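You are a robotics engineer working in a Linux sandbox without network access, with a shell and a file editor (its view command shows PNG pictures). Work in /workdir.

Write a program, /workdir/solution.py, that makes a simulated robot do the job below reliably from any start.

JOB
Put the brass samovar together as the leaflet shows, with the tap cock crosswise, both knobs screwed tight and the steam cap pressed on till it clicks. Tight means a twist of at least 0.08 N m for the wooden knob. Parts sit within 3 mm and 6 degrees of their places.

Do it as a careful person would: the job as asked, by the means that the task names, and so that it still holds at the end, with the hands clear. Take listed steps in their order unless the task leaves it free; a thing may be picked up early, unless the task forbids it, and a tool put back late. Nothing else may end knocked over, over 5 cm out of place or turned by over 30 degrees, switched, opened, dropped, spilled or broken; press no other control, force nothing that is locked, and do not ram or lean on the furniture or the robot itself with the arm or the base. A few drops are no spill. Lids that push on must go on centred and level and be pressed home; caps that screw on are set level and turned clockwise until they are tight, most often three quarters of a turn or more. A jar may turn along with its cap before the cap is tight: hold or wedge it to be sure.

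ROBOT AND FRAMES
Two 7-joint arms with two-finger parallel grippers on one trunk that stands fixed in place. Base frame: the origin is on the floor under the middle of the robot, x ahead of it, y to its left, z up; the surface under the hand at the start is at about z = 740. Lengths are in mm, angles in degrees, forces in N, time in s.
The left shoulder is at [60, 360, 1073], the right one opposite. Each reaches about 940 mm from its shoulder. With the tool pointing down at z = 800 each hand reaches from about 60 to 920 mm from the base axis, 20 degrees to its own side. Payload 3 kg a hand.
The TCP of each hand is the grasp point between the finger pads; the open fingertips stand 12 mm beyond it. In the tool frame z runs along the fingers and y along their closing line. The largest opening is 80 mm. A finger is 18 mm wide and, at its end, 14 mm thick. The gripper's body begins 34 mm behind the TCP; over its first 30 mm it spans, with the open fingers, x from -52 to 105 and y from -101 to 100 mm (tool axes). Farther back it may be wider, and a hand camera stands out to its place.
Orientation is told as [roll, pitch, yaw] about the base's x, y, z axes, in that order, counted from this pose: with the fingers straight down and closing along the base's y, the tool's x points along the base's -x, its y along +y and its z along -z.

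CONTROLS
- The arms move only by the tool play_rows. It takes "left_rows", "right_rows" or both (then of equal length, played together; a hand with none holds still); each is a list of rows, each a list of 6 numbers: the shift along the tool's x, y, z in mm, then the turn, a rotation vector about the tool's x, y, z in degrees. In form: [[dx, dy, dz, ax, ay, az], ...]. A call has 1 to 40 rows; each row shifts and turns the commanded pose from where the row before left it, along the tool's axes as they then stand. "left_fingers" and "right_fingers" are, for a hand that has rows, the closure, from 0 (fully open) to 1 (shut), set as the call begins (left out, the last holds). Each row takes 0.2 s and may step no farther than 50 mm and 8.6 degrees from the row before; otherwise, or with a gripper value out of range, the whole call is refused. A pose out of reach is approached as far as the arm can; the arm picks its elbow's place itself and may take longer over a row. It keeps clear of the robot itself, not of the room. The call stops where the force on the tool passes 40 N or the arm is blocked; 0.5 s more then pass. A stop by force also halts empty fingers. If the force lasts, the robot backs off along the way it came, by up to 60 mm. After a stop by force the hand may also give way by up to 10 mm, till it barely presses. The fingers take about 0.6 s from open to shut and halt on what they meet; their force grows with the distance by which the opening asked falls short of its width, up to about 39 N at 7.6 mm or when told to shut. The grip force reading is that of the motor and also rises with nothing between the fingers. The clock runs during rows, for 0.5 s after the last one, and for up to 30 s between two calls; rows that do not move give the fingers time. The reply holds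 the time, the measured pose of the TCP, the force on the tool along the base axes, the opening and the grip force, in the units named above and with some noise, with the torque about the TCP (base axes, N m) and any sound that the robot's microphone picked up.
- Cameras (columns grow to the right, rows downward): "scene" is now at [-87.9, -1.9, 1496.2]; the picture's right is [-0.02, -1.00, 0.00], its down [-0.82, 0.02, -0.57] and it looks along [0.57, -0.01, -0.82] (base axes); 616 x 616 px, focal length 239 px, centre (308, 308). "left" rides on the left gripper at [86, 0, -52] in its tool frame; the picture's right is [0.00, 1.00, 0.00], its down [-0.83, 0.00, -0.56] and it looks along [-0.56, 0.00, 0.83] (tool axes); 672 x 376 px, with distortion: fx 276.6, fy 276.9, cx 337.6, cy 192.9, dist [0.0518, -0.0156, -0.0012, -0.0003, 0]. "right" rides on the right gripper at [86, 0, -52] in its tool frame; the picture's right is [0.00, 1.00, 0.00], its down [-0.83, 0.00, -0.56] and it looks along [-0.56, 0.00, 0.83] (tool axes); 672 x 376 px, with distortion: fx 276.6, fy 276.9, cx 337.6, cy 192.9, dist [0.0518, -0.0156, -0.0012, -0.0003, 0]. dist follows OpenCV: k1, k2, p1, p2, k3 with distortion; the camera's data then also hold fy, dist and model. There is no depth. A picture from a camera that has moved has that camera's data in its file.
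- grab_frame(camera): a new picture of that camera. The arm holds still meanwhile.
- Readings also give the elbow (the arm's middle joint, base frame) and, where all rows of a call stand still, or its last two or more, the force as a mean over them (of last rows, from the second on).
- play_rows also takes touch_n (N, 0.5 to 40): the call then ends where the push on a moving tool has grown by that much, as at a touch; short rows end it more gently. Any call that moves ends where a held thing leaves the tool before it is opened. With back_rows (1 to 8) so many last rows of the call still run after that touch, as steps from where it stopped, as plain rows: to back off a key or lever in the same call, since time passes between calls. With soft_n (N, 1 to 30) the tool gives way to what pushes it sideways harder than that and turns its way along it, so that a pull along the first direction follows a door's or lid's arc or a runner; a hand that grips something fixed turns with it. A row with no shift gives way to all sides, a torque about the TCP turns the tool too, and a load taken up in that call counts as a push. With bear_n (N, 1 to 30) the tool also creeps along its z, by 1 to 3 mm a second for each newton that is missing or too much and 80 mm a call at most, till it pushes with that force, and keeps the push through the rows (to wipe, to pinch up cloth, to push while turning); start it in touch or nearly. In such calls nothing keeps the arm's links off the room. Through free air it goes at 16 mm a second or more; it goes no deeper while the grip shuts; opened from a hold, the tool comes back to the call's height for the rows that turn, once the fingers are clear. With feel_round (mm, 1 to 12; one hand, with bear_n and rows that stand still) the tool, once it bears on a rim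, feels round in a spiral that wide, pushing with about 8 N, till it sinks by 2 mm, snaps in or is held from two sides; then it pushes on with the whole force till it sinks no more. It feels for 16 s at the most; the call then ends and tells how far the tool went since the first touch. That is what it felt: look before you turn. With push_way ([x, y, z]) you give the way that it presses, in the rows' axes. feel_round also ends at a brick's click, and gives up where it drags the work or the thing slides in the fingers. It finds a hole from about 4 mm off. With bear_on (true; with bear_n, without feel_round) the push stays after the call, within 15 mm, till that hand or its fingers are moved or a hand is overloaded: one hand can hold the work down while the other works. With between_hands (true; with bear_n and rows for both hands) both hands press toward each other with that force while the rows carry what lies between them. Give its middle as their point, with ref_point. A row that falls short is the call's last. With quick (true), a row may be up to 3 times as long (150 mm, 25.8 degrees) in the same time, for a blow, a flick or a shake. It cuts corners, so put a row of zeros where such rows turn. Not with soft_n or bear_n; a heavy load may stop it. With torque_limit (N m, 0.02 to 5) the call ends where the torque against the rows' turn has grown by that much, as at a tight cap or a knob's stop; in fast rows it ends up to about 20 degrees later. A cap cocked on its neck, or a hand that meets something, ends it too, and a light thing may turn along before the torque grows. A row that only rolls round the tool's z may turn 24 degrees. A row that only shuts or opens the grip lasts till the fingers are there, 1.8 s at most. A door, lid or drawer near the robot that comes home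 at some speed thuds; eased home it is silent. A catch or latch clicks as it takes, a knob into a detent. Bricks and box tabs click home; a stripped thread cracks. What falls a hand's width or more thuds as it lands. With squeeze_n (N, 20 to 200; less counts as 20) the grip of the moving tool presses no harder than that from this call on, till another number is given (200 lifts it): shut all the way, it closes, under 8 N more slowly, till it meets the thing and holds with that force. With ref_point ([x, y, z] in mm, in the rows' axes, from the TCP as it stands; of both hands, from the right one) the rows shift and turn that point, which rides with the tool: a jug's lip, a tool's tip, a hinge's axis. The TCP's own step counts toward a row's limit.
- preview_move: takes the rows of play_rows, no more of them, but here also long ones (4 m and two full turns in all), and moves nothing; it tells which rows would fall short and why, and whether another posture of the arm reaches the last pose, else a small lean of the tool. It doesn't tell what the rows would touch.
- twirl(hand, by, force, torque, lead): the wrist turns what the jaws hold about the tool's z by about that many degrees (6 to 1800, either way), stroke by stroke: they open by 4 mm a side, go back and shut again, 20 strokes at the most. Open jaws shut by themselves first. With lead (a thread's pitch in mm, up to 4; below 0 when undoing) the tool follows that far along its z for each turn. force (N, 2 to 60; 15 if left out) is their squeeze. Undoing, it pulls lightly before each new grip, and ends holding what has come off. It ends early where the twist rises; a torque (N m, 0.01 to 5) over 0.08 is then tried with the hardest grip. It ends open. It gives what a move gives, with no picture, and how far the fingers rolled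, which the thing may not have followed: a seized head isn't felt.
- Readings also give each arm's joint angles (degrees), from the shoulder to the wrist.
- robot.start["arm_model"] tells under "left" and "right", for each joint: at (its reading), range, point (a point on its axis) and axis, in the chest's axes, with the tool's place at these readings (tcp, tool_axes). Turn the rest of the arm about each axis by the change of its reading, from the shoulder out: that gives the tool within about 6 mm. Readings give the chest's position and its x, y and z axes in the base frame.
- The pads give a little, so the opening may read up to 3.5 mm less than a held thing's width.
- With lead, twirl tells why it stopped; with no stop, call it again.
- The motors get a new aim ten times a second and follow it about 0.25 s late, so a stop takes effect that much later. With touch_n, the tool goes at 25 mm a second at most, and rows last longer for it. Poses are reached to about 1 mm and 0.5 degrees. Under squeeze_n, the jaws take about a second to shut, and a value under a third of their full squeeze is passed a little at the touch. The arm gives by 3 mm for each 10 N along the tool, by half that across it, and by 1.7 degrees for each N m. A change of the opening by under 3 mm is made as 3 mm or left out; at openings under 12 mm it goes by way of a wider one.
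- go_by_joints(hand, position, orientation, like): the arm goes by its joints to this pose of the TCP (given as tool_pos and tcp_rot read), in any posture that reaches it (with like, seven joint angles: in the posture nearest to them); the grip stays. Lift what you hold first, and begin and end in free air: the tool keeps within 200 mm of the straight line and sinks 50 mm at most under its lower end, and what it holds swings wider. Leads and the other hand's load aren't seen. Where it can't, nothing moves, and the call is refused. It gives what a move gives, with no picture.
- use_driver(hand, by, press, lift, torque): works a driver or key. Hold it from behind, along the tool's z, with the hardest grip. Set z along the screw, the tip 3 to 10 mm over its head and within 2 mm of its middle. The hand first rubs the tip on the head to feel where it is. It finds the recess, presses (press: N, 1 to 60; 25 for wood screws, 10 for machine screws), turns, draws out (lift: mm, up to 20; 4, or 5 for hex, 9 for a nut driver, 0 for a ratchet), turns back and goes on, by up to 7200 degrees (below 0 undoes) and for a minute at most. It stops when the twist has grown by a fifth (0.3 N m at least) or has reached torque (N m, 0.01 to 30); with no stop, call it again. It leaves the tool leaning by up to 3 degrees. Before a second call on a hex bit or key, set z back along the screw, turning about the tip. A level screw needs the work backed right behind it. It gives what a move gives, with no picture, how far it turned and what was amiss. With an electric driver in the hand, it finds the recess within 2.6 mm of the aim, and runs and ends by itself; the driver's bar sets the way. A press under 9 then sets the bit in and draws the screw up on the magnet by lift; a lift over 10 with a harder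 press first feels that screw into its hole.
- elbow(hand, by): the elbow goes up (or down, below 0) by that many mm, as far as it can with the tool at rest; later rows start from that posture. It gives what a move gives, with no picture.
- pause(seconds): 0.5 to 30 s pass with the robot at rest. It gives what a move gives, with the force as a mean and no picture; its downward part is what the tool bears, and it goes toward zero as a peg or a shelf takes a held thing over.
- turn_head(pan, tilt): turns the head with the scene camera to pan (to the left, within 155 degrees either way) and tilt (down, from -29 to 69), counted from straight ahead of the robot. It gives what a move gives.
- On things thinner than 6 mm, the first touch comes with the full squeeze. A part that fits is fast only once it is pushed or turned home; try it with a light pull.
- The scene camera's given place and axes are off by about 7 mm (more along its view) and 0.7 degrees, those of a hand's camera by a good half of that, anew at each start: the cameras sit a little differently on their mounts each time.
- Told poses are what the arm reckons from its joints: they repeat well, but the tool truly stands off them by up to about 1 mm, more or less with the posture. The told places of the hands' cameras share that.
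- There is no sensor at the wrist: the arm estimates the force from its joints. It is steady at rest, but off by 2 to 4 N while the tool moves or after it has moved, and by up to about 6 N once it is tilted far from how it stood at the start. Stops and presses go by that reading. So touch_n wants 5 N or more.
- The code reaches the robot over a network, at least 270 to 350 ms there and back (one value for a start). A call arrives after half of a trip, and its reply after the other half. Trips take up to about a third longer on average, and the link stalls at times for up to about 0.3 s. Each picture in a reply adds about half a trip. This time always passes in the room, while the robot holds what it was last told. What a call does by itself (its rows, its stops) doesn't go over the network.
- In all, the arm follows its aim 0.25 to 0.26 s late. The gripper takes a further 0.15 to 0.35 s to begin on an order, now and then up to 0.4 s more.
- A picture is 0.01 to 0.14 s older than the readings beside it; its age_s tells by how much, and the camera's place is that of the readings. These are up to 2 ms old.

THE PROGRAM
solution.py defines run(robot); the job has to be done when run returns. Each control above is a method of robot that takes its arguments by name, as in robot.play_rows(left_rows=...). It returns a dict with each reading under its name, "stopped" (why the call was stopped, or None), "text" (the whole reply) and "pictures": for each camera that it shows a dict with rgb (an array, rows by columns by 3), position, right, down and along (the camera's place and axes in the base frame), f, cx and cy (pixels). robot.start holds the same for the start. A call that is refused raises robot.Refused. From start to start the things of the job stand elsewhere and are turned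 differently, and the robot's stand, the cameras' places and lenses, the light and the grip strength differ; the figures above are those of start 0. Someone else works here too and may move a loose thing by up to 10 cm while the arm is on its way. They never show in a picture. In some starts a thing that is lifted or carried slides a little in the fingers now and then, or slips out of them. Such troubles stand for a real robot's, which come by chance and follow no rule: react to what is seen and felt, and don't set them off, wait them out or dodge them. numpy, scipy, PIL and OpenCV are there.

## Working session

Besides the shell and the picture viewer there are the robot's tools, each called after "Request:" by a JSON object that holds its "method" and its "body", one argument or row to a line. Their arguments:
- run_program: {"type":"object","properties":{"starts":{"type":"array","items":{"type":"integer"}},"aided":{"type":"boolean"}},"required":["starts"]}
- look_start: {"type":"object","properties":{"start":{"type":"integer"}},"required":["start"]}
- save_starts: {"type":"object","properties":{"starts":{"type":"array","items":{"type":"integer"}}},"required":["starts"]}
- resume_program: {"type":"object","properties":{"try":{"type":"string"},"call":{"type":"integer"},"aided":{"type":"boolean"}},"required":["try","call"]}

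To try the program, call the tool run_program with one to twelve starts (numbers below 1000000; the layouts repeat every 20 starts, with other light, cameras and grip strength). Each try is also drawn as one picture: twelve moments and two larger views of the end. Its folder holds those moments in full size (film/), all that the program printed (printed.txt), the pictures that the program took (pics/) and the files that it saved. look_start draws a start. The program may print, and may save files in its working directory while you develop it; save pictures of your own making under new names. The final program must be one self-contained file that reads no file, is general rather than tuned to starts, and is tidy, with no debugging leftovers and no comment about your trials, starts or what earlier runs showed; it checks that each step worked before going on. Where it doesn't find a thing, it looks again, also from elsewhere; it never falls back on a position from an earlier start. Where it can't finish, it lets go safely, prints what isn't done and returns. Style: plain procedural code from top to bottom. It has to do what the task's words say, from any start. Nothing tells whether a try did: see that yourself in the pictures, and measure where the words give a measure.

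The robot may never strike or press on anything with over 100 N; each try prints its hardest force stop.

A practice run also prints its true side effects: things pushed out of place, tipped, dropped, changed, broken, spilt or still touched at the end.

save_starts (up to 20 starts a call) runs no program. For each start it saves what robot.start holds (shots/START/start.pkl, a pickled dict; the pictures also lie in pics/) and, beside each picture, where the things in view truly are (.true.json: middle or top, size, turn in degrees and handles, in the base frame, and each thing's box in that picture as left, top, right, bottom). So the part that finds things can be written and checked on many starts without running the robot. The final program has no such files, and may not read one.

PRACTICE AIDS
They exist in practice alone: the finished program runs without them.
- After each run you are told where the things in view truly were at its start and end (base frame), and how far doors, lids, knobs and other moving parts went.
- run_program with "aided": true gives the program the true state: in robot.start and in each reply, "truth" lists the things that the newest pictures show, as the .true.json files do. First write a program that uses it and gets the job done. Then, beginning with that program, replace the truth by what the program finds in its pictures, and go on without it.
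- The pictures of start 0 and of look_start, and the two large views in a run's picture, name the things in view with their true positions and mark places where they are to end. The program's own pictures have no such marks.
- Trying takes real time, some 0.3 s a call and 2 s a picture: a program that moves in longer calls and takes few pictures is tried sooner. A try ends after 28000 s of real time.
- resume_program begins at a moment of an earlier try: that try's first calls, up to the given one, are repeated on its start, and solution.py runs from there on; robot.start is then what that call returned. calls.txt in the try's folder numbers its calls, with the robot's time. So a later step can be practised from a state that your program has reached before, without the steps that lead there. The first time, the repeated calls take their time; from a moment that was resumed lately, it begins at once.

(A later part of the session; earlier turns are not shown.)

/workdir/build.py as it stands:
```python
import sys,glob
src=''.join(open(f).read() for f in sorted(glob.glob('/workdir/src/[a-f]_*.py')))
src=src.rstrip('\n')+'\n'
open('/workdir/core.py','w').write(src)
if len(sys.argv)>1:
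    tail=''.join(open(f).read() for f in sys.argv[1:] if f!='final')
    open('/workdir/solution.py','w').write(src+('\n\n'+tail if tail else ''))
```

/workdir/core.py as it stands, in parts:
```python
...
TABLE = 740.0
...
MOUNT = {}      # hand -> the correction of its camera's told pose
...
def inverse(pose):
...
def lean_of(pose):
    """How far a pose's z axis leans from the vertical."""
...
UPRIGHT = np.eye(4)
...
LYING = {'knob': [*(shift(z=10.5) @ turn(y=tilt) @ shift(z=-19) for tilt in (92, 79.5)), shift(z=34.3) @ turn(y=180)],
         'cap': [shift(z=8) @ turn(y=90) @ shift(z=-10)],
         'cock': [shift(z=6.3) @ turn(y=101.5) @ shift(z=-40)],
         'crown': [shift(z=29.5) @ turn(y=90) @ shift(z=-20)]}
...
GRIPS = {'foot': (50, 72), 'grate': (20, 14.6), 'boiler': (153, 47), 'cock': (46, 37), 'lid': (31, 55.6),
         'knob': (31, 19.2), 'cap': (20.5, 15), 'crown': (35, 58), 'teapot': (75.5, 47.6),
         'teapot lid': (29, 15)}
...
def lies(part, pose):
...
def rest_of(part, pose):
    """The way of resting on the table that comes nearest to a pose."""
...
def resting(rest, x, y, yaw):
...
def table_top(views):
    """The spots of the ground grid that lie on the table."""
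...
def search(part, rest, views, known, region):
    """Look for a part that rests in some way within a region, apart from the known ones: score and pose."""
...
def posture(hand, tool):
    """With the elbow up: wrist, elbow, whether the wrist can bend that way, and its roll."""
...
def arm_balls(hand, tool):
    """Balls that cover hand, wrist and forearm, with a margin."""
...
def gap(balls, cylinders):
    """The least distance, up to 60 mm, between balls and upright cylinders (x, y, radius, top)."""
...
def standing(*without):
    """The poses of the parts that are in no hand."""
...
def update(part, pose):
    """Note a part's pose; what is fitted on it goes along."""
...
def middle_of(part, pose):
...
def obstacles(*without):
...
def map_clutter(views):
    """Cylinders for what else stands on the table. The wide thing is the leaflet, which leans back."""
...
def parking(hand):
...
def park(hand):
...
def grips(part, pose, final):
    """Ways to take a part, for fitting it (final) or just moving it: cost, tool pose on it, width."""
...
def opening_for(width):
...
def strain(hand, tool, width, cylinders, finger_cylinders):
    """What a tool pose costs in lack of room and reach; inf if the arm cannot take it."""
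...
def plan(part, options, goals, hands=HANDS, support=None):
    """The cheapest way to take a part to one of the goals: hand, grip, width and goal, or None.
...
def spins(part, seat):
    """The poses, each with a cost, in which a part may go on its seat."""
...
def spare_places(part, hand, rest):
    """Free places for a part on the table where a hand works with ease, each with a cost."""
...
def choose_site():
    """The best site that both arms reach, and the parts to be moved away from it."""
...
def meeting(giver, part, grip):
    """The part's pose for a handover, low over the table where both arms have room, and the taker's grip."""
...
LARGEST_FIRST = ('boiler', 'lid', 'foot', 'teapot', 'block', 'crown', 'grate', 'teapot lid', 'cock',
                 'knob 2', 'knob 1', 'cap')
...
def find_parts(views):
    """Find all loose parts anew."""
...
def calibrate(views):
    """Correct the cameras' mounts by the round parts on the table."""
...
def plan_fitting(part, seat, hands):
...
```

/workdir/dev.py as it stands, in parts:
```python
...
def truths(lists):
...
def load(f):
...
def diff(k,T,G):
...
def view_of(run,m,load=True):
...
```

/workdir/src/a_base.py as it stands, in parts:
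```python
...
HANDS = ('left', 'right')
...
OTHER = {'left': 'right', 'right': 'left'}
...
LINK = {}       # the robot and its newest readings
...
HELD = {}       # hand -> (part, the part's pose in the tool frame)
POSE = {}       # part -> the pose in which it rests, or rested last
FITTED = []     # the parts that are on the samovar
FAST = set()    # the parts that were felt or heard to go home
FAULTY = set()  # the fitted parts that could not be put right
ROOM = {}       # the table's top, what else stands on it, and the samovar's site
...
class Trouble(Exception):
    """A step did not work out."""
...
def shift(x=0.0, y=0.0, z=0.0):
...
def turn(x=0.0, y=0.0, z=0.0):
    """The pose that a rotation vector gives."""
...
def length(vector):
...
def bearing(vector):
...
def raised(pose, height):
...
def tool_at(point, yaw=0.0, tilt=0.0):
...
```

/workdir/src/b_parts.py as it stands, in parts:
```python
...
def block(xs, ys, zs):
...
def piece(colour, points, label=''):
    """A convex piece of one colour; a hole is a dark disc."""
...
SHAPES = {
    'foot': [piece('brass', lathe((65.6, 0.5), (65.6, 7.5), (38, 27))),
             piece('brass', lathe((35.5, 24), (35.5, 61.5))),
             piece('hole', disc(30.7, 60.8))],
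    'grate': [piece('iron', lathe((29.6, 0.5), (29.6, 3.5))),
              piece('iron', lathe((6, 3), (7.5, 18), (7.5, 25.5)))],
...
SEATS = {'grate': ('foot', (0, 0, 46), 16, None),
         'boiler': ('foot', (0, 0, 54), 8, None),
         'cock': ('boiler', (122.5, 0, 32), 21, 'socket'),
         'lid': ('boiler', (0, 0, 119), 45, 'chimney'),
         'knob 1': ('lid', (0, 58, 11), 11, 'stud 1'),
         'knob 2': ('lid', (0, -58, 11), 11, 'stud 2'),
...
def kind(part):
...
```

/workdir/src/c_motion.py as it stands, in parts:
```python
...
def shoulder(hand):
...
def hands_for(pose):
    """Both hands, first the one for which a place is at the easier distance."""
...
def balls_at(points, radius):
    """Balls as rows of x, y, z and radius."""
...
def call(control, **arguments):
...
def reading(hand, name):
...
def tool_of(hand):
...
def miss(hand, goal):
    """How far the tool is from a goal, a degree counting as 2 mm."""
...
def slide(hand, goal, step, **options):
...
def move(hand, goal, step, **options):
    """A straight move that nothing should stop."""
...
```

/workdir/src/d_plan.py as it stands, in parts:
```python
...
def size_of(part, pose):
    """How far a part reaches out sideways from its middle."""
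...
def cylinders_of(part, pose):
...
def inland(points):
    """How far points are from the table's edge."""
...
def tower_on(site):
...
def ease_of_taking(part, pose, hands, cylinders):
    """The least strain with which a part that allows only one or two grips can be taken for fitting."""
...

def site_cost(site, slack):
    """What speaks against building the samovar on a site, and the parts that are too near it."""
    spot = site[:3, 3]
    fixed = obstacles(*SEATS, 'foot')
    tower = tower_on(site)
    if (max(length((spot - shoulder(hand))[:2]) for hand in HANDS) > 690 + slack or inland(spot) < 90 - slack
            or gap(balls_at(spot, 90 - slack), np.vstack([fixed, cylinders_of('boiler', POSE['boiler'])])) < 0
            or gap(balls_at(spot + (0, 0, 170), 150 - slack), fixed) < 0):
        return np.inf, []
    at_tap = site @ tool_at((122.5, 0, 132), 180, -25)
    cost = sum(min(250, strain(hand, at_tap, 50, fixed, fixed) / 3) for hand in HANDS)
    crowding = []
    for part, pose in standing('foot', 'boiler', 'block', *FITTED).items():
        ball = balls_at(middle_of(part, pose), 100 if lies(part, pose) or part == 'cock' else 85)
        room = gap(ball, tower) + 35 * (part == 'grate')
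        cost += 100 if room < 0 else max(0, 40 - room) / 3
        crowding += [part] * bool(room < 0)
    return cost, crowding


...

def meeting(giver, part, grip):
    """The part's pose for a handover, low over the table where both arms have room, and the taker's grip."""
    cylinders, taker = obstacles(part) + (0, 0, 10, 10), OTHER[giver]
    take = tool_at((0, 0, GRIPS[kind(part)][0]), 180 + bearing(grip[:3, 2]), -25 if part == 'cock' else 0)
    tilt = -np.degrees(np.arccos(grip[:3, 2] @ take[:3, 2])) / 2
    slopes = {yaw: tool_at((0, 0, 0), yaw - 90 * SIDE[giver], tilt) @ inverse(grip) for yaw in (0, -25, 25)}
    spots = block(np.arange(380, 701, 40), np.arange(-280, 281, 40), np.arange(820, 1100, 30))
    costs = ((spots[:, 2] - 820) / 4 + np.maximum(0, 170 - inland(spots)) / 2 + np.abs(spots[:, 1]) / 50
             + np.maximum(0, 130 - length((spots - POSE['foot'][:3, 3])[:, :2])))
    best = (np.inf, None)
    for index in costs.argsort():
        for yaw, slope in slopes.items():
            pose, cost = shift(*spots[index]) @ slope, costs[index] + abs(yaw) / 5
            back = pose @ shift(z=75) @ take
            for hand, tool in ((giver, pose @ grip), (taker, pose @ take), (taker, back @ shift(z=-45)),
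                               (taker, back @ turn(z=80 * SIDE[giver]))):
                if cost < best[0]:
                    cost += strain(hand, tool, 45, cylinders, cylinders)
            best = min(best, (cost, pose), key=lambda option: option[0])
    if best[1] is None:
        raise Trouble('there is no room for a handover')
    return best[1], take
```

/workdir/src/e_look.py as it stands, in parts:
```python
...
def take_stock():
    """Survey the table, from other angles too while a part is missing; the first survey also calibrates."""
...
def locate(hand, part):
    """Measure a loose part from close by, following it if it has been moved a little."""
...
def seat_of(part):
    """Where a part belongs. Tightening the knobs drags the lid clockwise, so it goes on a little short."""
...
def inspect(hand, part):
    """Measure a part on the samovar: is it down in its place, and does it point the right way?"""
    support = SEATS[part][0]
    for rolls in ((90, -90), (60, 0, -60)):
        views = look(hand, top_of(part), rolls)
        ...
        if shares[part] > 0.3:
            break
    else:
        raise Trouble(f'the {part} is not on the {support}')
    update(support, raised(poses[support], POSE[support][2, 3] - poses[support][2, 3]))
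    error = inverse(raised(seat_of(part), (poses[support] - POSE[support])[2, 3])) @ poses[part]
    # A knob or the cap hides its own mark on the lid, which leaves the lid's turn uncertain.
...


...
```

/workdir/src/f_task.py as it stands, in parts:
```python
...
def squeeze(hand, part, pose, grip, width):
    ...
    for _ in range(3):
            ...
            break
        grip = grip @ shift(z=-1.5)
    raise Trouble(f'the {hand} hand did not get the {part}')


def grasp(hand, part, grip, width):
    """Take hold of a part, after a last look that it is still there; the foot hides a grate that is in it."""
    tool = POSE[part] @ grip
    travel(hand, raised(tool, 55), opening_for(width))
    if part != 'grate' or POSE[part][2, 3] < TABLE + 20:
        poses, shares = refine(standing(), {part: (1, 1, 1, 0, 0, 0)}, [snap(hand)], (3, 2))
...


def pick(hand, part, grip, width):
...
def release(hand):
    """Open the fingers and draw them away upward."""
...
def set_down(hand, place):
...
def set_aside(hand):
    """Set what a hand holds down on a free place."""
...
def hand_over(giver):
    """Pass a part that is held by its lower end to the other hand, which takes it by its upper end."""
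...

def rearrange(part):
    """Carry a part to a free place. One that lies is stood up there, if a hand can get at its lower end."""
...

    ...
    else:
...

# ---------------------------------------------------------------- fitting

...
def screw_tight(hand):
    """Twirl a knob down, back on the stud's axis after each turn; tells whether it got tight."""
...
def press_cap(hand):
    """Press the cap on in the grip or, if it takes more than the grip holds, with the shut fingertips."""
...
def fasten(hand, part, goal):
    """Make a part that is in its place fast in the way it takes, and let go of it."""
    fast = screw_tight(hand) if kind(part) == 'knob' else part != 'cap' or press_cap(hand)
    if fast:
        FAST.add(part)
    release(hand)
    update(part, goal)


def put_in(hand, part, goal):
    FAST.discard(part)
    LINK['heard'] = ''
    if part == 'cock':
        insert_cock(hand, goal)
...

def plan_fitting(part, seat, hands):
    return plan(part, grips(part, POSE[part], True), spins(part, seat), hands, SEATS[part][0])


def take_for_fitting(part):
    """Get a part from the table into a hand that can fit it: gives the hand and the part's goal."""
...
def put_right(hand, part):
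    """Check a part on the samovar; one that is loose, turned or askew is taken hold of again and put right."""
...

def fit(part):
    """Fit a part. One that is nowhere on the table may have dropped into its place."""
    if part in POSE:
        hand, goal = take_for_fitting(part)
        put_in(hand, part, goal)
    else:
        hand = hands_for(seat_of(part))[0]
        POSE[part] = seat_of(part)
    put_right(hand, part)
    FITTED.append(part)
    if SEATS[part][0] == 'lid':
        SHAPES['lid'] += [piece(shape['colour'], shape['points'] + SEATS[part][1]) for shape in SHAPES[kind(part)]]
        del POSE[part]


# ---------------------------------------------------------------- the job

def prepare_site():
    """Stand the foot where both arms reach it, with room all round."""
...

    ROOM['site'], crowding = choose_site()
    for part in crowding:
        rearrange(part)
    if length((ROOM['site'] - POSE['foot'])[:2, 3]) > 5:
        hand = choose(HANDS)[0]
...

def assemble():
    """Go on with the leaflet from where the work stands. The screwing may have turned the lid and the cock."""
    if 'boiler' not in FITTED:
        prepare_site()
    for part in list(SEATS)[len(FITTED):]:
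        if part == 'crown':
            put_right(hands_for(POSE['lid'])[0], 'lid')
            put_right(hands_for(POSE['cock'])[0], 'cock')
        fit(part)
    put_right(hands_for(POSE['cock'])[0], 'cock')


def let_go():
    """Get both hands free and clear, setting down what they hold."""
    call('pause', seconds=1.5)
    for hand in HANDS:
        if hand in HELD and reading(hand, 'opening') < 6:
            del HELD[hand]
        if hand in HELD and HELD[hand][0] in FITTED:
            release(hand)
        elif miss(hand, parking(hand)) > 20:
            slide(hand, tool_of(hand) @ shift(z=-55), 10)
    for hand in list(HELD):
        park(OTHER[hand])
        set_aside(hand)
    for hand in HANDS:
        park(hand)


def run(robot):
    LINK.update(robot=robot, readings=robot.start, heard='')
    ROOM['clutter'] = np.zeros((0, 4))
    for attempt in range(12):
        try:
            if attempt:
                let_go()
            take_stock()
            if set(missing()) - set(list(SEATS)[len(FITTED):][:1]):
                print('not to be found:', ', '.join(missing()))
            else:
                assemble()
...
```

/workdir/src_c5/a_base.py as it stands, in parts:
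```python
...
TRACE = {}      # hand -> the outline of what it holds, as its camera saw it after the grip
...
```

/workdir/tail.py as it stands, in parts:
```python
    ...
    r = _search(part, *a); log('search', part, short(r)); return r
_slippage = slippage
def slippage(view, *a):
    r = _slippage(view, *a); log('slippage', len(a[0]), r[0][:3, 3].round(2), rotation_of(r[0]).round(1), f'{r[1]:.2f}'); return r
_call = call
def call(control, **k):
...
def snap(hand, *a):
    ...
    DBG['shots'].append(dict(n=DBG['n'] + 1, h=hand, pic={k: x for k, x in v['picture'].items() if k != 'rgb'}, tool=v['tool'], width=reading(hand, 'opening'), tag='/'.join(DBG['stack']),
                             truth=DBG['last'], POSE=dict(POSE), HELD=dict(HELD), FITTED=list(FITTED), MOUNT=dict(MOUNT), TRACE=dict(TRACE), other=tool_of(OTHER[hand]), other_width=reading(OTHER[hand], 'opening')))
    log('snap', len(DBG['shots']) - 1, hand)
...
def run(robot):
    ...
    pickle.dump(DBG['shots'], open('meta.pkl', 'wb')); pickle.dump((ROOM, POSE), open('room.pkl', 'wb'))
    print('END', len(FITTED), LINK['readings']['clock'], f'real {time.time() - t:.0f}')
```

```bash
cd /workdir; python3 - <<'E'
import re
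def sub(f,a,b):
    s=open(f).read(); assert s.count(a)==1,(f,a,s.count(a)); open(f,'w').write(s.replace(a,b))
sub('src/a_base.py',"FITTED = []     # the parts that are on the samovar\n","STEPS = []      # the parts that are yet to be fitted or checked, in order\nFITTED = set()  # the parts that are on the samovar\n")
sub('src/e_look.py',"""    else:
        raise Trouble(f'the {part} is not on the {support}')
""","""    else:
        FITTED.discard(part)
        raise Trouble(f'the {part} is not on the {support}')
""")
f='src/f_task.py'
sub(f,"""        grip = grip @ shift(z=-1.5)
    raise Trouble""","""        grip = grip @ shift(z=-1.5)
    FITTED.discard(part)
    raise Trouble""")
sub(f,"""    grasp(hand, part, grip, width)
    move(hand, raised(tool_of(hand), 25), 10)
""","""    grasp(hand, part, grip, width)
    FITTED.discard(part)
    FAST.discard(part)
    move(hand, raised(tool_of(hand), 25), 10)
""")
sub(f,"""    fast = screw_tight(hand) if kind(part) == 'knob' else part != 'cap' or press_cap(hand)
    if fast:
        FAST.add(part)
    release(hand)
    update(part, goal)
""","""    FITTED.add(part)
    update(part, goal)
    if screw_tight(hand) if kind(part) == 'knob' else part != 'cap' or press_cap(hand):
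        FAST.add(part)
    release(hand)
""")
sub(f,"""    FAST.discard(part)
    LINK['heard'] = ''
""","""    LINK['heard'] = ''
""")
s=open(f).read()
a=s.index('def fit(part):'); b=s.index('# ---------------------------------------------------------------- the job')
s=s[:a]+'''def fit(part):
    """Fit a part, unless it is on already, and check it. One that is nowhere on the table may be in its place."""
    hand = hands_for(seat_of(part))[0]
    if part not in POSE:
        POSE[part] = seat_of(part)
        FITTED.add(part)
    if part not in FITTED:
        hand, goal = take_for_fitting(part)
        put_in(hand, part, goal)
    put_right(hand, part)
    if SEATS[part][0] == 'lid':
        SHAPES['lid'] += [piece(shape['colour'], shape['points'] + SEATS[part][1]) for shape in SHAPES[kind(part)]]
        del POSE[part]


'''+s[b:]
a=s.index('def assemble():')
s=s[:a]+'''def assemble():
    """Go on with the leaflet from where the work stands."""
    for part in {'foot', 'boiler'} - set(POSE):
        raise Trouble(f'the {part} is not to be found')
    if 'boiler' not in FITTED:
        prepare_site()
    while STEPS:
        fit(STEPS[0])
        del STEPS[0]


def note_drop(hand):
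    """A part that has slipped out right over its seat counts as being on it, till a look tells otherwise."""
    part, hold = HELD.pop(hand)
    pose = tool_of(hand) @ hold
    if part == STEPS[0] and length((pose - seat_of(part))[:2, 3]) < 15:
        FITTED.add(part)
        update(part, shift(*seat_of(part)[:3, 3]) @ turn(z=bearing(pose[:3, 0])))


def let_go():
    """Get both hands free and clear, setting down what they hold."""
    call('pause', seconds=1.5)
    for hand in sorted(HANDS, key=lambda hand: hand in HELD):
        if hand in HELD and reading(hand, 'opening') < 6:
            note_drop(hand)
        if hand in HELD and HELD[hand][0] in FITTED:
            release(hand)
        elif miss(hand, parking(hand)) > 20:
            slide(hand, raised(tool_of(hand), 55) if hand in HELD else tool_of(hand) @ shift(z=-55), 10)
    for hand in list(HELD):
        park(OTHER[hand])
        set_aside(hand)
    for hand in HANDS:
        park(hand)


def run(robot):
    LINK.update(robot=robot, readings=robot.start, heard='')
    ROOM['clutter'] = np.zeros((0, 4))
    # Screwing and pressing can turn the lid and the cock, so these two are checked again.
    STEPS[:] = ['grate', 'boiler', 'cock', 'lid', 'knob 1', 'knob 2', 'cap', 'lid', 'cock',
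                'crown', 'teapot', 'teapot lid', 'cock']
    for attempt in range(12):
        try:
            if attempt:
                let_go()
            take_stock()
            assemble()
            break
        except (Trouble, robot.Refused) as trouble:
            print(trouble)
    try:
        let_go()
    except (Trouble, robot.Refused) as trouble:
        print(trouble)
    undone = [part for part in SEATS if part in STEPS or part in FAULTY]
    print('not done: ' + ', '.join(undone) if undone else 'the samovar is put together')
'''
open(f,'w').write(s)
E
grep -n "FITTED" src/*.py | grep -v "^src/a_"; cat t5.py; cat t11.py; cat dev.py; cat lg.sh
```

```text
src/d_plan.py:12:    for other in FITTED:
src/d_plan.py:151:    elif name == 'lid' and 'knob 1' in FITTED:
src/d_plan.py:250:    for part, pose in standing('foot', 'boiler', 'block', *FITTED).items():
src/d_plan.py:274:    return site, crowding + [part for part, pose in standing('foot', 'boiler', 'block', *FITTED, *crowding).items()
src/e_look.py:94:        pose = search('boiler', shift(*SEATS['boiler'][1]), views, standing('foot', *FITTED), region)[1]
src/e_look.py:102:    begun = 'boiler' in FITTED
src/e_look.py:105:    loose = [part for part in LARGEST_FIRST if part not in FITTED and not (part == 'foot' and begun)]
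src/e_look.py:117:    return [part for part in ('foot', *SEATS) if part not in POSE and part not in FITTED]
src/e_look.py:177:    lead = 2.5 if part == 'lid' and 'knob 2' not in FITTED else 0
src/e_look.py:207:        FITTED.discard(part)
src/f_task.py:17:    FITTED.discard(part)
src/f_task.py:35:    FITTED.discard(part)
src/f_task.py:224:    FITTED.add(part)
src/f_task.py:294:        FITTED.add(part)
src/f_task.py:295:    if part not in FITTED:
src/f_task.py:329:    if 'boiler' not in FITTED:
src/f_task.py:341:        FITTED.add(part)
src/f_task.py:351:        if hand in HELD and HELD[hand][0] in FITTED:
# dry run of the planner
from dev import *
import core,re
rng=np.random.default_rng(int(sys.argv[3]) if len(sys.argv)>3 else 0)
def desc(c,p):
    h,g,w,goal=c; T=POSE[p]@g; s=f'{h[0]} t{lean_of(T):.0f} r{posture(h,T)[3]:.0f} g{gap(arm_balls(h,T),obstacles(p)):.0f}'
    if goal is not None: T=goal@g; s+=f'>r{posture(h,T)[3]:.0f} g{gap(arm_balls(h,T),obstacles(p)):.0f}'
    return s
def aside(p):
    for h in sorted(HANDS,key=lambda h:abs(length((POSE[p][:3,3]-shoulder(h))[:2])-500)):
        c=plan(p,grips(p,POSE[p],False),spare_places(p,h,rest_of(p,POSE[p])),[h])
        if c: out.append(f'[{p} aside {desc(c,p)} {c[3][:2,3].round()}]'); update(p,c[3]); return True
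    out.append(f'[{p} STUCK]')
for s in range(int(sys.argv[1]),int(sys.argv[2])):
    vs=load(f'runs/012_start{s}/shots.pkl'); m,kn=pickle.load(open(f'runs/012_start{s}/cal.pkl','rb')); MOUNT.update(m); sv=vs[:8]
    G=truths(v['truth'] for v in vs); POSE.clear(); POSE.update(kn); FITTED.clear()
    for p in ('boiler','teapot','lid'): POSE[p]=G[p]; POSE[p][2,3]=TABLE
    ROOM['top']=table_top(sv); ROOM['inland']=distance_transform_edt(ROOM['top']); ROOM['clutter']=map_clutter(sv)
    t=time.time(); out=[]
    ROOM['site'],crowd=choose_site(); S=ROOM['site']; out.append(f"site {S[:2,3].round()} tap {bearing(S[:3,0]):.0f} {time.time()-t:.1f}s")
    for p in crowd: aside(p)
    if length(S[:2,3]-POSE['foot'][:2,3])>1:
        c=plan('foot',grips('foot',POSE['foot'],True),spins('foot',S)); out.append('foot '+(desc(c,'foot') if c else 'NONE')); update('foot',S)
    for p,(sup,off,e,l) in SEATS.items():
        seat=POSE[sup]@shift(*off)
        if p=='teapot': seat[:3,:3]=POSE['boiler'][:3,:3]
        for k in range(2):
            c=plan(p,grips(p,POSE[p],True),[(0,None)] if lies(p,POSE[p]) else spins(p,seat),support=sup)
            if c or not aside(p): break
        if not c: out.append(p+' NONE '+str([(h,in_reach(h,POSE[p]@g),round(gap(arm_balls(h,POSE[p]@g),obstacles(p))),round(gap(finger_balls(POSE[p]@g,w+13),obstacles(p)))) for h in HANDS for _,g,w in grips(p,POSE[p],True)[:2]])); POSE[p]=seat; FITTED.append(p); continue
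        out.append(p+' '+desc(c,p))
        if c[3] is None: H,take=meeting(c[0],p,c[1]); out.append(f'H{H[:3,3].round()}')
        POSE[p]=seat if c[3] is None else c[3]; FITTED.append(p)
    print(s,f'{time.time()-t:.0f}s','|'.join(o for o in out if 'site' in o or 'NONE' in o or 'STUCK' in o),'asides',[o[1:].split(' aside')[0] for o in out if ' aside' in o],'H',[o[1:] for o in out if o[0]=='H'][::2],'tight',[o for o in out if re.search(r'g[0-6]\b',o)])
# offline check of the first survey
from dev import *
import core
for s in range(int(sys.argv[1]),int(sys.argv[2])):
    vs=load(f'runs/012_start{s}/shots.pkl'); MOUNT.clear(); POSE.clear(); FITTED.clear(); sv=vs[:8]
    G=truths(v['truth'] for v in vs); t=time.time()
    ROOM['top']=table_top(sv); ROOM['clutter']=np.zeros((0,4))
    for part in ('boiler','lid','foot'):
        pose=search(part,UPRIGHT,sv,standing(),ROOM['top'])[1]; POSE.update({} if pose is None else {part:pose})
    calibrate(sv)
    sh={}
    _id=core.identify
    def idf(part,*a):
        r=_id(part,*a); sh[part]=r[1]; return r
    core.identify=idf
    find_parts(sv); core.identify=_id
    out=[]
    for p in LARGEST_FIRST:
        if p not in POSE: out.append(f'{p} MISSING {sh[p]:.2f}'); continue
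        if p=='block': out.append(f'block {sh[p]:.2f}'); continue
        g=G[p] if kind(p)!='knob' else min((G['knob 1'],G['knob 2']),key=lambda g:length(g[:3,3]-POSE[p][:3,3]))
        d=diff(kind(p),POSE[p],g)
        if p=='lid': d[3]=0
        bad=length(d[:2])>4 or abs(d[3])>12 or lies(p,POSE[p])!=lies(p,g)
        out.append(f'{p} {sh[p]:.2f}'+(f' BAD {d.round()} {lies(p,POSE[p])}' if bad else ''))
    print(s,f'{time.time()-t:.0f}s','|'.join(out),flush=True)
import pickle,time,sys,glob
from core import *
from montage import montage
np.set_printoptions(precision=2,suppress=True,linewidth=200)
NAMES={'samovar foot':'foot','fire grate':'grate','samovar boiler':'boiler','tap cock':'cock','samovar lid':'lid','samovar crown':'crown','small teapot':'teapot','small teapot lid':'teapot lid','wooden knob':'knob','steam cap':'cap'}
def true_pose(t):
    k=NAMES[t['name']]; c=np.array(t['centre']); yaw=t['yaw']; z=t['foot_top_z'][0]
    if k in LYING and t['tilt']>45:
        return shift(*c)@turn(z=yaw)@turn(y=t['tilt'])@shift(z=-t['size'][2]/2)
    off,d={'boiler':(-40.3,-90),'lid':(0,-90),'cock':(0,90),'teapot':(0,270)}.get(k,(0,0))
    T=shift(c[0],c[1],c[2]-t['size'][2]/2)@turn(z=yaw+d)@shift(x=off)
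    return T@shift(y=3.7) if k=='teapot' else T
def truths(lists):
    out={}
    for l in lists:
        for t in l or []:
            if t['name'] in NAMES:
                k=NAMES[t['name']]; T=true_pose(t)
                if k=='knob':
                    k='knob 1' if 'knob 1' not in out or length(out['knob 1'][:3,3]-T[:3,3])<8 else 'knob 2'
                out[k]=T
    return out
def old_tool(s): return s['tool'] if 'tool' in s else np.vstack([np.c_[s['pose'][1],s['pose'][0]],[0,0,0,1]])
def load(f):
    sh=pickle.load(open(f,'rb')); vs=[]
    for s in sh:
        w=s.get('width', s['r'][s['h']+'_opening'] if 'r' in s else 80)
        v=make_view(s['h'],s['pic'],w); v['tag']=s['tag']; v['truth']=s.get('truth'); vs.append(v)
    return vs
def draw(view,poses,parts=None,scale=2,crop=None,reach=3,label=None,txt='',fingers=False):
    im=cv2.resize(np.ascontiguousarray(view['picture']['rgb'][:,:,::-1]),None,fx=scale,fy=scale,interpolation=cv2.INTER_CUBIC)
    allp=[]
    for p in parts or poses:
        st=outline(view,p,poses,label)
        for c,P,uv,n in st:
            allp.append(uv)
            for q in (uv+.5)*scale-.5: cv2.circle(im,tuple(int(round(v)) for v in q),1 if scale>1.5 else 0,(0,255,0),-1)
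        if reach:
            P,uv,n=find_edges(view,st,reach)
            for q in (uv+.5)*scale-.5: cv2.circle(im,tuple(int(round(v)) for v in q),1 if scale>3 else 0,(255,0,255),-1)
    if fingers:
        m=cv2.resize(cover(view,view['fingers']),None,fx=scale,fy=scale); cs,_=cv2.findContours((m>.5).astype(np.uint8),0,1); cv2.drawContours(im,cs,-1,(0,255,255),1)
    if crop:
        c=(np.vstack(allp).min(0)+np.vstack(allp).max(0))/2*scale if allp else np.array([336,188.])*scale
        im=cv2.getRectSubPix(im,(crop,crop),tuple(np.round(c)+.5))
    im=cv2.rotate(im,cv2.ROTATE_180); cv2.putText(im,txt,(3,14),0,0.45,(0,255,255),1)
    return im
def yaw_of(k,T): return bearing(T[:3,2]) if k in LYING and lean_of(T)>45 else bearing(T[:3,0])
def diff(k,T,G):
    m=[0,0,{'knob':17,'cap':11}.get(k,0)]
    d=apply(T,m)-apply(G,m); y=wrap(yaw_of(k,T)-yaw_of(k,G))
    if k=='cock': y=wrap(2*y)/2
    if k in('foot','grate','crown','teapot lid'): y=0
    return np.r_[d,y]
import os
def metas(run):
    M=pickle.load(open(f'runs/{run}/meta.pkl','rb')); fs=sorted((f for f in glob.glob(f'runs/{run}/pics/*.png') if not os.path.basename(f).startswith('000')),key=lambda f:int(os.path.basename(f).split('_')[0]))
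    for m,f in zip(M,fs[-len(M):]): m['file']=f
    return M
def view_of(run,m,load=True):
    pic=dict(m['pic']); pic['rgb']=cv2.imread(m['file'])[:,:,::-1]
    v=make_view(m['h'],pic,m['width'])
    for d,k in ((POSE,'POSE'),(HELD,'HELD'),(MOUNT,'MOUNT')): d.clear(); d.update(m[k])
    FITTED[:]=m['FITTED']
    if load and m['h'] in HELD: p,hold=HELD[m['h']]; v['fingers']+=pieces_of({p:m['tool']@hold})
    v['truth']=m['truth']; v['tag']=m['tag']
    return v
#!/bin/bash
# lg.sh RUN from to : compact log between call numbers
awk -v a=$2 -v b=$3 '$2 ~ /^#[0-9]+$/ {n=substr($2,2)+0; if(n>=a&&n<=b)print}' runs/$1/log.txt | sed -E 's/ +/ /g; s/play_ //; s/the force on the tool changed by as much as was asked.*/TOUCH/; s/; the commanded pose.*//' | grep -v -E "check_hold|^ [0-9]+ #[0-9]+ search" | cut -c1-${4:-210}
```

```bash
cd /workdir; python3 - <<'E'
def sub(f,a,b):
    s=open(f).read(); assert s.count(a)>=1,(f,a,s.count(a)); open(f,'w').write(s.replace(a,b))
sub('dev.py',"FITTED[:]=m['FITTED']","FITTED.clear(); FITTED.update(m['FITTED'])")
sub('dev.py',"def view_of(run,m,load=True)","def view_of(run,m,load=False)")
s=open('tail.py').read()
a=s.index("_slippage = slippage"); b=s.index("_call = call")
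s=s[:a]+s[b:]
s=s.replace(" TRACE=dict(TRACE),","")
import re
s=re.sub(r"else 'take_stock.*?'\.split", "else 'take_stock calibrate locate find_seat inspect grasp pick release lower set_down set_aside rearrange hand_over hover insert insert_cock spout_end screw_tight press_cap press put_right fit choose_site let_go note_drop identify turn_lid meeting untwist find_samovar prepare_site squeeze'.split", s)
s=s.replace("print('END', len(FITTED),","print('END', len(STEPS),")
open('tail.py','w').write(s)
E
cat > t5.py <<'E'
# dry run of the planner
from dev import *
import core,re
mode=sys.argv[3] if len(sys.argv)>3 else ''
rng=np.random.default_rng(1)
def desc(c,p):
    h,g,w,goal=c; T=POSE[p]@g; s=f'{h[0]} t{lean_of(T):.0f} r{posture(h,T)[3]:.0f} g{gap(arm_balls(h,T),obstacles(p)):.0f}'
    if goal is not None: T=goal@g; s+=f'>r{posture(h,T)[3]:.0f} g{gap(arm_balls(h,T),obstacles(p)):.0f}'
    return s
LINK['readings']={'left_opening':20,'right_opening':20}
def rearr(p):
    pose=POSE[p]; hands=hands_for(pose)
    c=lies(p,pose) and plan(p,grips(p,pose,True),[(0,None)],hands)
    for h in hands: c=c or plan(p,grips(p,pose,False),spare_places(p,h,rest_of(p,pose)),[h])
    if not c: out.append(f'[{p} STUCK]'); return False
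    if c[3] is None:
        try: H,take=meeting(c[0],p,c[1])
        except Trouble: out.append(f'[{p} NO MEETING STUCK]'); return False
        h=OTHER[c[0]]; POSE[p]=H; HELD[h]=(p,inverse(take)); cyl=obstacles()
        pl=[(cost+strain(h,place@take,opening_for(GRIPS[kind(p)][1]),cyl,cyl),place) for cost,place in spare_places(p,h,UPRIGHT)]; HELD.clear()
        cost,place=min(pl,key=lambda o:o[0])
        if cost==np.inf: out.append(f'[{p} NO PLACE STUCK]'); return False
        out.append(f'[{p} stood z{H[2,3]:.0f} {desc(c,p) if 0 else ""}]'); update(p,place)
    else: out.append(f'[{p} aside]'); update(p,c[3])
    return True
base=list(SHAPES['lid'])
for s in range(int(sys.argv[1]),int(sys.argv[2])):
    SHAPES['lid'][:]=base
    vs=load(f'runs/012_start{s}/shots.pkl'); m,kn=pickle.load(open(f'runs/012_start{s}/cal.pkl','rb')); MOUNT.update(m); sv=vs[:8]
    G=truths(v['truth'] for v in vs); POSE.clear(); POSE.update(kn); FITTED.clear()
    for p in ('boiler','teapot','lid'): POSE[p]=G[p]; POSE[p][2,3]=TABLE
    ROOM['top']=table_top(sv); ROOM['inland']=distance_transform_edt(np.pad(ROOM['top'],1))[1:-1,1:-1]; ROOM['clutter']=map_clutter(sv)
    if mode:
        for p,i in (('cock',0),('crown',0),('knob 1',2),('cap',0)): POSE[p]=resting(LYING[kind(p)][i],*middle_of(p,POSE[p])[:2],rng.uniform(0,360))
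    t=time.time(); out=[]
    ROOM['site'],crowd=choose_site(); S=ROOM['site']; out.append(f"site {S[:2,3].round()} tap {bearing(S[:3,0]):.0f}")
    for p in crowd: rearr(p)
    if length(S[:2,3]-POSE['foot'][:2,3])>1:
        c=plan('foot',grips('foot',POSE['foot'],True),spins('foot',S)); out.append('foot '+(desc(c,'foot') if c else 'NONE')); update('foot',S)
    for p,(sup,off,e,l) in SEATS.items():
        if p=='crown':
            for q in ('lid','cock'):
                if not plan_fitting(q,seat_of(q),HANDS): out.append(q+' TRUEUP NONE')
        for k in range(5):
            c=not lies(p,POSE[p]) and plan_fitting(p,seat_of(p),HANDS)
            if c or not rearr(p): break
        if not c: out.append(p+' NONE'); POSE[p]=seat_of(p); FITTED.add(p); continue
        out.append(p+' '+desc(c,p))
        POSE[p]=c[3] if p not in ('crown','grate','teapot lid') else seat_of(p); FITTED.add(p)
        if sup=='lid':
            SHAPES['lid'] += [piece(shape['colour'], shape['points'] + SEATS[p][1]) for shape in SHAPES[kind(p)]]; del POSE[p]
    if not plan_fitting('cock',seat_of('cock'),HANDS): out.append('cock END NONE')
    print(s,f'{time.time()-t:.0f}s','|'.join(o for o in out if 'site' in o or 'NONE' in o or o[0]=='['),'tight',[o for o in out if re.search(r'g[0-4]\b',o)],flush=True)
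E
cat > t11.py <<'E'
# offline check of the first survey
from dev import *
import core
for s in range(int(sys.argv[1]),int(sys.argv[2])):
    vs=load(f'runs/012_start{s}/shots.pkl'); MOUNT.clear(); POSE.clear(); FITTED.clear(); sv=vs[:8]
    G=truths(v['truth'] for v in vs); t=time.time()
    ROOM['top']=table_top(sv); ROOM['clutter']=np.zeros((0,4))
    for part in ('boiler','lid','foot'):
        pose=search(part,UPRIGHT,sv,standing(),ROOM['top'])[1]; POSE.update({} if pose is None else {part:pose})
    calibrate(sv)
    sh={}
    _f=core.fit_on_table
    def f(part,*a):
        r=_f(part,*a); sh[part]=max(sh.get(part,0),r[1]); return r
    core.fit_on_table=f
    find_parts(sv); core.fit_on_table=_f
    out=[]
    for p in LARGEST_FIRST:
        if p not in POSE: out.append(f'{p} MISSING {sh.get(p,0):.2f}'); continue
        if p=='block': continue
        g=G[p] if kind(p)!='knob' else min((G['knob 1'],G['knob 2']),key=lambda g:length(g[:3,3]-POSE[p][:3,3]))
        d=diff(kind(p),POSE[p],g)
        if p=='lid': d[3]=0
        bad=length(d[:2])>4 or abs(d[3])>12 or abs(POSE[p][2,2]-g[2,2])>0.5
        if bad or sh[p]<(0.65 if kind(p) in LYING else 0.5): out.append(f'{p} {sh[p]:.2f}'+(f' BAD {d.round()} {POSE[p][2,2]:.1f}' if bad else ''))
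    print(s,f'{time.time()-t:.0f}s','|'.join(out),flush=True)
E
python3 build.py; ls runs | grep 012 | tr '\n' ' '; export OMP_NUM_THREADS=1; (python3 t5.py 0 12 > /tmp/a.txt 2>&1 & python3 t5.py 0 12 x > /tmp/b.txt 2>&1; wait); cat /tmp/a.txt; echo; cat /tmp/b.txt
```

```text
012_start100 012_start101 012_start102 012_start103 012_start104 012_start105 012_start106 012_start107 012_start108 012_start109 012_start110 012_start111 Traceback (most recent call last):
  File "/workdir/t5.py", line 29, in <module>
    vs=load(f'runs/012_start{s}/shots.pkl'); m,kn=pickle.load(open(f'runs/012_start{s}/cal.pkl','rb')); MOUNT.update(m); sv=vs[:8]
  File "/workdir/dev.py", line 25, in load
    sh=pickle.load(open(f,'rb')); vs=[]
                   ~~~~^^^^^^^^
FileNotFoundError: [Errno 2] No such file or directory: 'runs/012_start0/shots.pkl'

Traceback (most recent call last):
  File "/workdir/t5.py", line 29, in <module>
    vs=load(f'runs/012_start{s}/shots.pkl'); m,kn=pickle.load(open(f'runs/012_start{s}/cal.pkl','rb')); MOUNT.update(m); sv=vs[:8]
  File "/workdir/dev.py", line 25, in load
    sh=pickle.load(open(f,'rb')); vs=[]
                   ~~~~^^^^^^^^
FileNotFoundError: [Errno 2] No such file or directory: 'runs/012_start0/shots.pkl'
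```

```bash
cd /workdir; export OMP_NUM_THREADS=1; (timeout 560 python3 t5.py 100 112 > /tmp/a.txt 2>&1 & timeout 560 python3 t5.py 100 112 x > /tmp/b.txt 2>&1; wait); cat /tmp/a.txt; echo; cat /tmp/b.txt
```

```text
100 8s site [580.   0.] tap 180|[crown aside]|[knob 1 stood z817 ]|[cap aside]|[knob 2 stood z907 ]|[cap stood z908 ] tight []
101 6s site [640.   0.] tap 180|[lid aside]|[knob 2 stood z817 ]|[knob 1 stood z817 ]|[cap stood z878 ] tight []
102 5s site [580.   0.] tap 180|[teapot lid aside]|[knob 1 stood z817 ]|[cap stood z818 ]|[knob 2 stood z907 ] tight []
103 8s site [620.  40.] tap 180|[cock aside]|[knob 1 aside]|[knob 1 stood z877 ]|[knob 2 stood z877 ]|[cap stood z878 ] tight []
104 6s site [640.   0.] tap 180|[crown aside]|[knob 1 stood z817 ]|[knob 2 stood z817 ]|[cap stood z818 ] tight []
105 8s site [591. -18.] tap 180|[knob 2 aside]|[knob 1 stood z847 ]|[knob 2 stood z847 ]|[cap stood z848 ] tight []
106 7s site [640.   0.] tap 180|[lid aside]|[teapot lid aside]|[knob 1 stood z817 ]|[cock aside]|[knob 2 stood z817 ]|[cap stood z818 ] tight []
107 6s site [640.   0.] tap 180|[knob 1 stood z817 ]|[knob 2 stood z817 ]|[cap stood z818 ] tight []
108 7s site [580.   0.] tap 180|[lid aside]|[crown aside]|[knob 2 stood z817 ]|[knob 1 aside]|[knob 1 stood z907 ]|[cap stood z908 ] tight []
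109 6s site [620. -20.] tap 180|[crown aside]|[knob 1 stood z817 ]|[cap stood z818 ]|[knob 2 stood z937 ] tight []
110 7s site [620.  20.] tap 180|[lid aside]|[cock aside]|[knob 1 stood z817 ]|[knob 2 aside]|[knob 2 stood z847 ]|[cap stood z848 ] tight []
111 9s site [600.  20.] tap 180|[grate aside]|[cock aside]|[knob 2 aside]|[knob 1 aside]|[knob 1 stood z937 ]|[knob 2 stood z937 ]|[cap stood z908 ] tight []

100 8s site [580.   0.] tap 180|[crown stood z816 ]|[knob 1 stood z911 ]|[cock stood z816 ]|[knob 2 stood z907 ]|[cap stood z908 ] tight []
101 11s site [620. -40.] tap 180|[lid aside]|[teapot lid aside]|[knob 2 stood z817 ]|[cock aside]|[cap STUCK]|[cock stood z906 ]|[knob 1 stood z971 ]|[cap aside]|[cap stood z878 ]|[crown stood z816 ] tight []
102 6s site [580.   0.] tap 180|[teapot lid aside]|[knob 1 stood z911 ]|[cap stood z818 ]|[crown aside]|[cock stood z906 ]|[knob 2 stood z907 ]|[crown stood z906 ] tight []
103 10s site [620.  40.] tap 180|[cock aside]|[knob 1 stood z941 ]|[cock stood z906 ]|[knob 2 stood z877 ]|[cap stood z878 ]|[crown stood z846 ] tight []
104 8s site [640.   0.] tap 180|[crown stood z816 ]|[knob 1 stood z911 ]|[knob 2 stood z817 ]|[cock aside]|[cock stood z906 ]|[cap stood z818 ] tight []
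105 11s site [591. -18.] tap 180|[knob 2 aside]|[cock stood z876 ]|[knob 1 stood z941 ]|[knob 2 stood z847 ]|[cap stood z848 ]|[crown stood z846 ] tight []
106 10s site [640.   0.] tap 180|[lid aside]|[teapot lid aside]|[knob 1 stood z911 ]|[cock stood z906 ]|[knob 2 stood z817 ]|[cap stood z818 ]|[crown stood z816 ] tight []
107 8s site [620. -20.] tap 180|[crown stood z816 ]|[knob 1 stood z911 ]|[knob 2 stood z817 ]|[cock stood z876 ]|[cap stood z818 ] tight []
108 7s site [580.   0.] tap 180|[lid aside]|[crown stood z816 ]|[knob 2 stood z817 ]|[cock stood z906 ]|[knob 1 stood z1001 ]|[cap stood z908 ] tight []
109 8s site [600. -20.] tap 180|[crown stood z816 ]|[knob 1 stood z941 ]|[cap stood z818 ]|[cock stood z876 ]|[knob 2 aside]|[knob 2 stood z907 ] tight []
110 8s site [620.  20.] tap 180|[lid aside]|[cock stood z816 ]|[knob 1 stood z911 ]|[knob 2 aside]|[knob 2 stood z847 ]|[cap stood z848 ]|[crown stood z876 ] tight []
111 9s site [620.  40.] tap 180|[grate aside]|[cock stood z846 ]|[knob 2 aside]|[knob 1 stood z971 ]|[knob 2 stood z877 ]|[cap aside]|[cap stood z878 ]|[crown stood z876 ] tight []
```

```bash
cd /workdir; python3 - <<'E'
def sub(f,a,b):
    s=open(f).read(); assert s.count(a)==1,(f,a,s.count(a)); open(f,'w').write(s.replace(a,b))
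f='src/d_plan.py'
s=open(f).read()
a=s.index('def site_cost('); b=s.index('def meeting(')
s=s[:a]+'''def loose():
    """The parts that may be moved about on the table."""
    return standing('foot', 'block', *FITTED)


def elbow_room(part, tower):
    """How much room is to spare between the samovar's site and the hand that is to take a part."""
    needed = 100 if lies(part, POSE[part]) or part == 'cock' else 85
    return gap(balls_at(middle_of(part, POSE[part]), needed), tower) + 35 * (part == 'grate')


def in_the_way(site):
    """The parts that would be hard to take with the samovar on a site."""
    tower = tower_on(site)
    return [part for part, pose in loose().items() if part != 'boiler'
            and (elbow_room(part, tower) < 0 or ease_of_taking(part, pose, HANDS, tower) == np.inf)]


def site_cost(site, slack):
    """What speaks against building the samovar on a site."""
    spot, fixed, tower = site[:3, 3], obstacles(*SEATS, 'foot'), tower_on(site)
    if (max(length((spot - shoulder(hand))[:2]) for hand in HANDS) > 690 + slack or inland(spot) < 90 - slack
            or gap(balls_at(spot, 90 - slack), np.vstack([fixed, cylinders_of('boiler', POSE['boiler'])])) < 0
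            or gap(balls_at(spot + (0, 0, 170), 150 - slack), fixed) < 0):
        return np.inf
    at_tap = site @ tool_at((122.5, 0, 132), 180, -25)
    rooms = [elbow_room(part, tower) for part in loose() if part != 'boiler']
    return (sum(min(250, strain(hand, at_tap, 50, fixed, fixed) / 3) for hand in HANDS)
            + sum(100 if room < 0 else max(0, 40 - room) / 3 for room in rooms))


def choose_site():
    """The best site that both arms reach; the foot's own place is preferred."""
    here = POSE['foot'][:3, 3]
    best = (np.inf, None)
    for spot in [here, *block(np.arange(440, 661, 20), np.arange(-120, 121, 20), [TABLE])]:
        for tap in (180, 150, 210, 120, 240):
            site = shift(*spot[:2], TABLE) @ turn(z=tap)
            cost = site_cost(site, 12 if spot is here else 0)
            if cost == np.inf:
                break
            cost += abs(tap - 180) / 10 + (0 if spot is here else 70 + abs(spot[0] - 560) / 20 + abs(spot[1]) / 15)
            best = min(best, (cost, site), key=lambda option: option[0])
    if best[1] is None:
        raise Trouble('there is no room to build the samovar')
    return best[1]


def plan_move(part, hands):
    """A way to take a part to a free place; one that lies goes to the other hand, if its lower end is free."""
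    pose = POSE[part]
    choice = lies(part, pose) and plan(part, grips(part, pose, True), [(0, None)], hands)
    for hand in hands:
        choice = choice or plan(part, grips(part, pose, False), spare_places(part, hand, rest_of(part, pose)), [hand])
    return choice


def plan_fitting(part, seat, hands):
    return plan(part, grips(part, POSE[part], True), spins(part, seat), hands, SEATS[part][0])


'''+s[b:]
open(f,'w').write(s)
f='src/f_task.py'
sub(f,'''def plan_fitting(part, seat, hands):
    return plan(part, grips(part, POSE[part], True), spins(part, seat), hands, SEATS[part][0])


''','')
s=open(f).read()
a=s.index('def rearrange('); b=s.index('# ---------------------------------------------------------------- fitting')
s=s[:a]+'''def rearrange(wanted):
    """Carry a part to a free place and stand it up there. If it is hemmed in, a neighbour goes instead."""
    spot = middle_of(wanted, POSE[wanted])
    apart = {part: length((middle_of(part, pose) - spot)[:2]) - size_of(part, pose) for part, pose in loose().items()}
    for part in sorted(apart, key=apart.get):
        choice = apart[part] < 130 and plan_move(part, hands_for(POSE[part]))
        if not choice:
            continue
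        hand = choice[0]
        locate(hand, part)
        choice = plan_move(part, [hand])
        if choice:
            _, grip, width, place = choice
            pick(hand, part, grip, width)
            if place is None:
                hand_over(hand)
                set_aside(OTHER[hand])
            else:
                set_down(hand, place)
            return


'''+s[b:]
open(f,'w').write(s)
sub(f,'''    ROOM['site'], crowding = choose_site()
    for part in crowding:
        rearrange(part)
''','''    ROOM['site'] = choose_site()
    for part in 2 * in_the_way(ROOM['site']):
        if part in in_the_way(ROOM['site']):
            rearrange(part)
''')
sub('src/e_look.py',"""    loose = [part for part in LARGEST_FIRST if part not in FITTED and not (part == 'foot' and begun)]
    known = standing(*loose, *([] if begun else ['grate']))
    for part in loose:""","""    sought = [part for part in LARGEST_FIRST if part not in FITTED and not (part == 'foot' and begun)]
    known = standing(*sought, *([] if begun else ['grate']))
    for part in sought:""")
s=open('t5.py').read()
s=s.replace("""def rearr(p):
    pose=POSE[p]; hands=hands_for(pose)
    c=lies(p,pose) and plan(p,grips(p,pose,True),[(0,None)],hands)
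    for h in hands: c=c or plan(p,grips(p,pose,False),spare_places(p,h,rest_of(p,pose)),[h])
    if not c: out.append(f'[{p} STUCK]'); return False
""","""def rearr(w):
    spot = middle_of(w, POSE[w])
    apart = {part: length((middle_of(part, pose) - spot)[:2]) - size_of(part, pose) for part, pose in loose().items()}
    for p in sorted(apart,key=apart.get):
        c=apart[p]<130 and plan_move(p,hands_for(POSE[p]))
        if c: break
    if not c: out.append(f'[{w} STUCK]'); return False
    if p!=w: out.append(f'[{w} hemmed in]')
""").replace("ROOM['site'],crowd=choose_site();","ROOM['site']=choose_site();").replace("    for p in crowd: rearr(p)\n","    for p in 2*in_the_way(S):\n        if p in in_the_way(S): rearr(p)\n")
open('t5.py','w').write(s)
E
python3 build.py; export OMP_NUM_THREADS=1; (timeout 560 python3 t5.py 100 104 x > /tmp/a.txt 2>&1 & timeout 560 python3 t11.py 100 112 > /tmp/b.txt 2>&1; wait); cat /tmp/a.txt; echo; cat /tmp/b.txt
```

```text
100 8s site [580.   0.] tap 180|[crown stood z816 ]|[cock stood z816 ]|[knob 1 stood z911 ]|[knob 2 stood z907 ]|[cap stood z908 ] tight []
101 10s site [620. -40.] tap 180|[lid aside]|[teapot lid aside]|[cock aside]|[knob 2 stood z817 ]|[cap hemmed in]|[boiler aside]|[cap aside]|[cock stood z906 ]|[knob 1 stood z971 ]|[cap stood z878 ]|[crown stood z816 ] tight []
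102 7s site [580.   0.] tap 180|[crown aside]|[teapot lid aside]|[knob 1 stood z911 ]|[cap stood z818 ]|[cock stood z906 ]|[knob 2 stood z907 ]|[crown stood z906 ] tight []
103 9s site [620.  40.] tap 180|[cock aside]|[knob 1 stood z941 ]|[cock stood z906 ]|[knob 2 stood z877 ]|[cap stood z878 ]|[crown stood z846 ] tight []

100 13s boiler 0.68 BAD [-5.  2.  0. -1.] 1.0|lid 0.72 BAD [-4.  0.  0.  0.] 1.0|teapot 0.82 BAD [-5.  1.  0.  0.] 1.0|teapot lid 0.80 BAD [-5.  1.  0.  0.] 1.0|knob 2 0.86 BAD [-5.  0. -0.  0.] -0.0|knob 1 0.88 BAD [-5.  1. -0.  0.] -0.0|cap 0.73 BAD [-4.  1.  0.  3.] 0.0
101 15s 
102 13s lid 0.72 BAD [ 1. -4.  0.  0.] 1.0|teapot 0.77 BAD [ 2. -4.  0. -1.] 1.0|crown 0.70 BAD [ 2. -4.  0.  0.] 1.0|grate 0.93 BAD [ 2. -4.  0.  0.] 1.0|knob 2 0.84 BAD [ 1. -4. -0. -1.] -0.0|cap 0.78 BAD [ 2. -4.  0. -1.] 0.0
103 12s 
104 13s boiler 0.67 BAD [-5. -0.  0.  0.] 1.0
105 12s boiler 0.69 BAD [ 4.  1.  0. -0.] 1.0|lid 0.90 BAD [5. 0. 0. 0.] 1.0|foot 0.95 BAD [4. 0. 0. 0.] 1.0|teapot 0.85 BAD [ 4.  1.  0. -0.] 1.0|crown 0.89 BAD [4. 0. 0. 0.] 1.0|grate 0.94 BAD [4. 0. 0. 0.] 1.0|teapot lid 0.83 BAD [4. 1. 0. 0.] 1.0|cock 0.87 BAD [5. 1. 0. 1.] 1.0|knob 1 0.82 BAD [ 5.  0. -1.  0.] 0.2|cap 0.83 BAD [ 5.  0.  0. -1.] 0.0
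106 12s teapot 0.84 BAD [-2. -4.  0. -1.] 1.0|crown 0.85 BAD [-3. -3.  0.  0.] 1.0|grate 0.93 BAD [-2. -3.  0.  0.] 1.0|teapot lid 0.83 BAD [-3. -3.  0.  0.] 1.0|cock 0.74 BAD [-3. -3.  0. -0.] 1.0|knob 2 0.92 BAD [-3. -4. -0. -0.] -0.0|knob 1 0.89 BAD [-3. -3. -0. -1.] -0.0
107 11s 
108 15s 
109 14s knob 1 0.86 BAD [-4.  1. -0. -0.] -0.0
110 14s 
111 13s 
```

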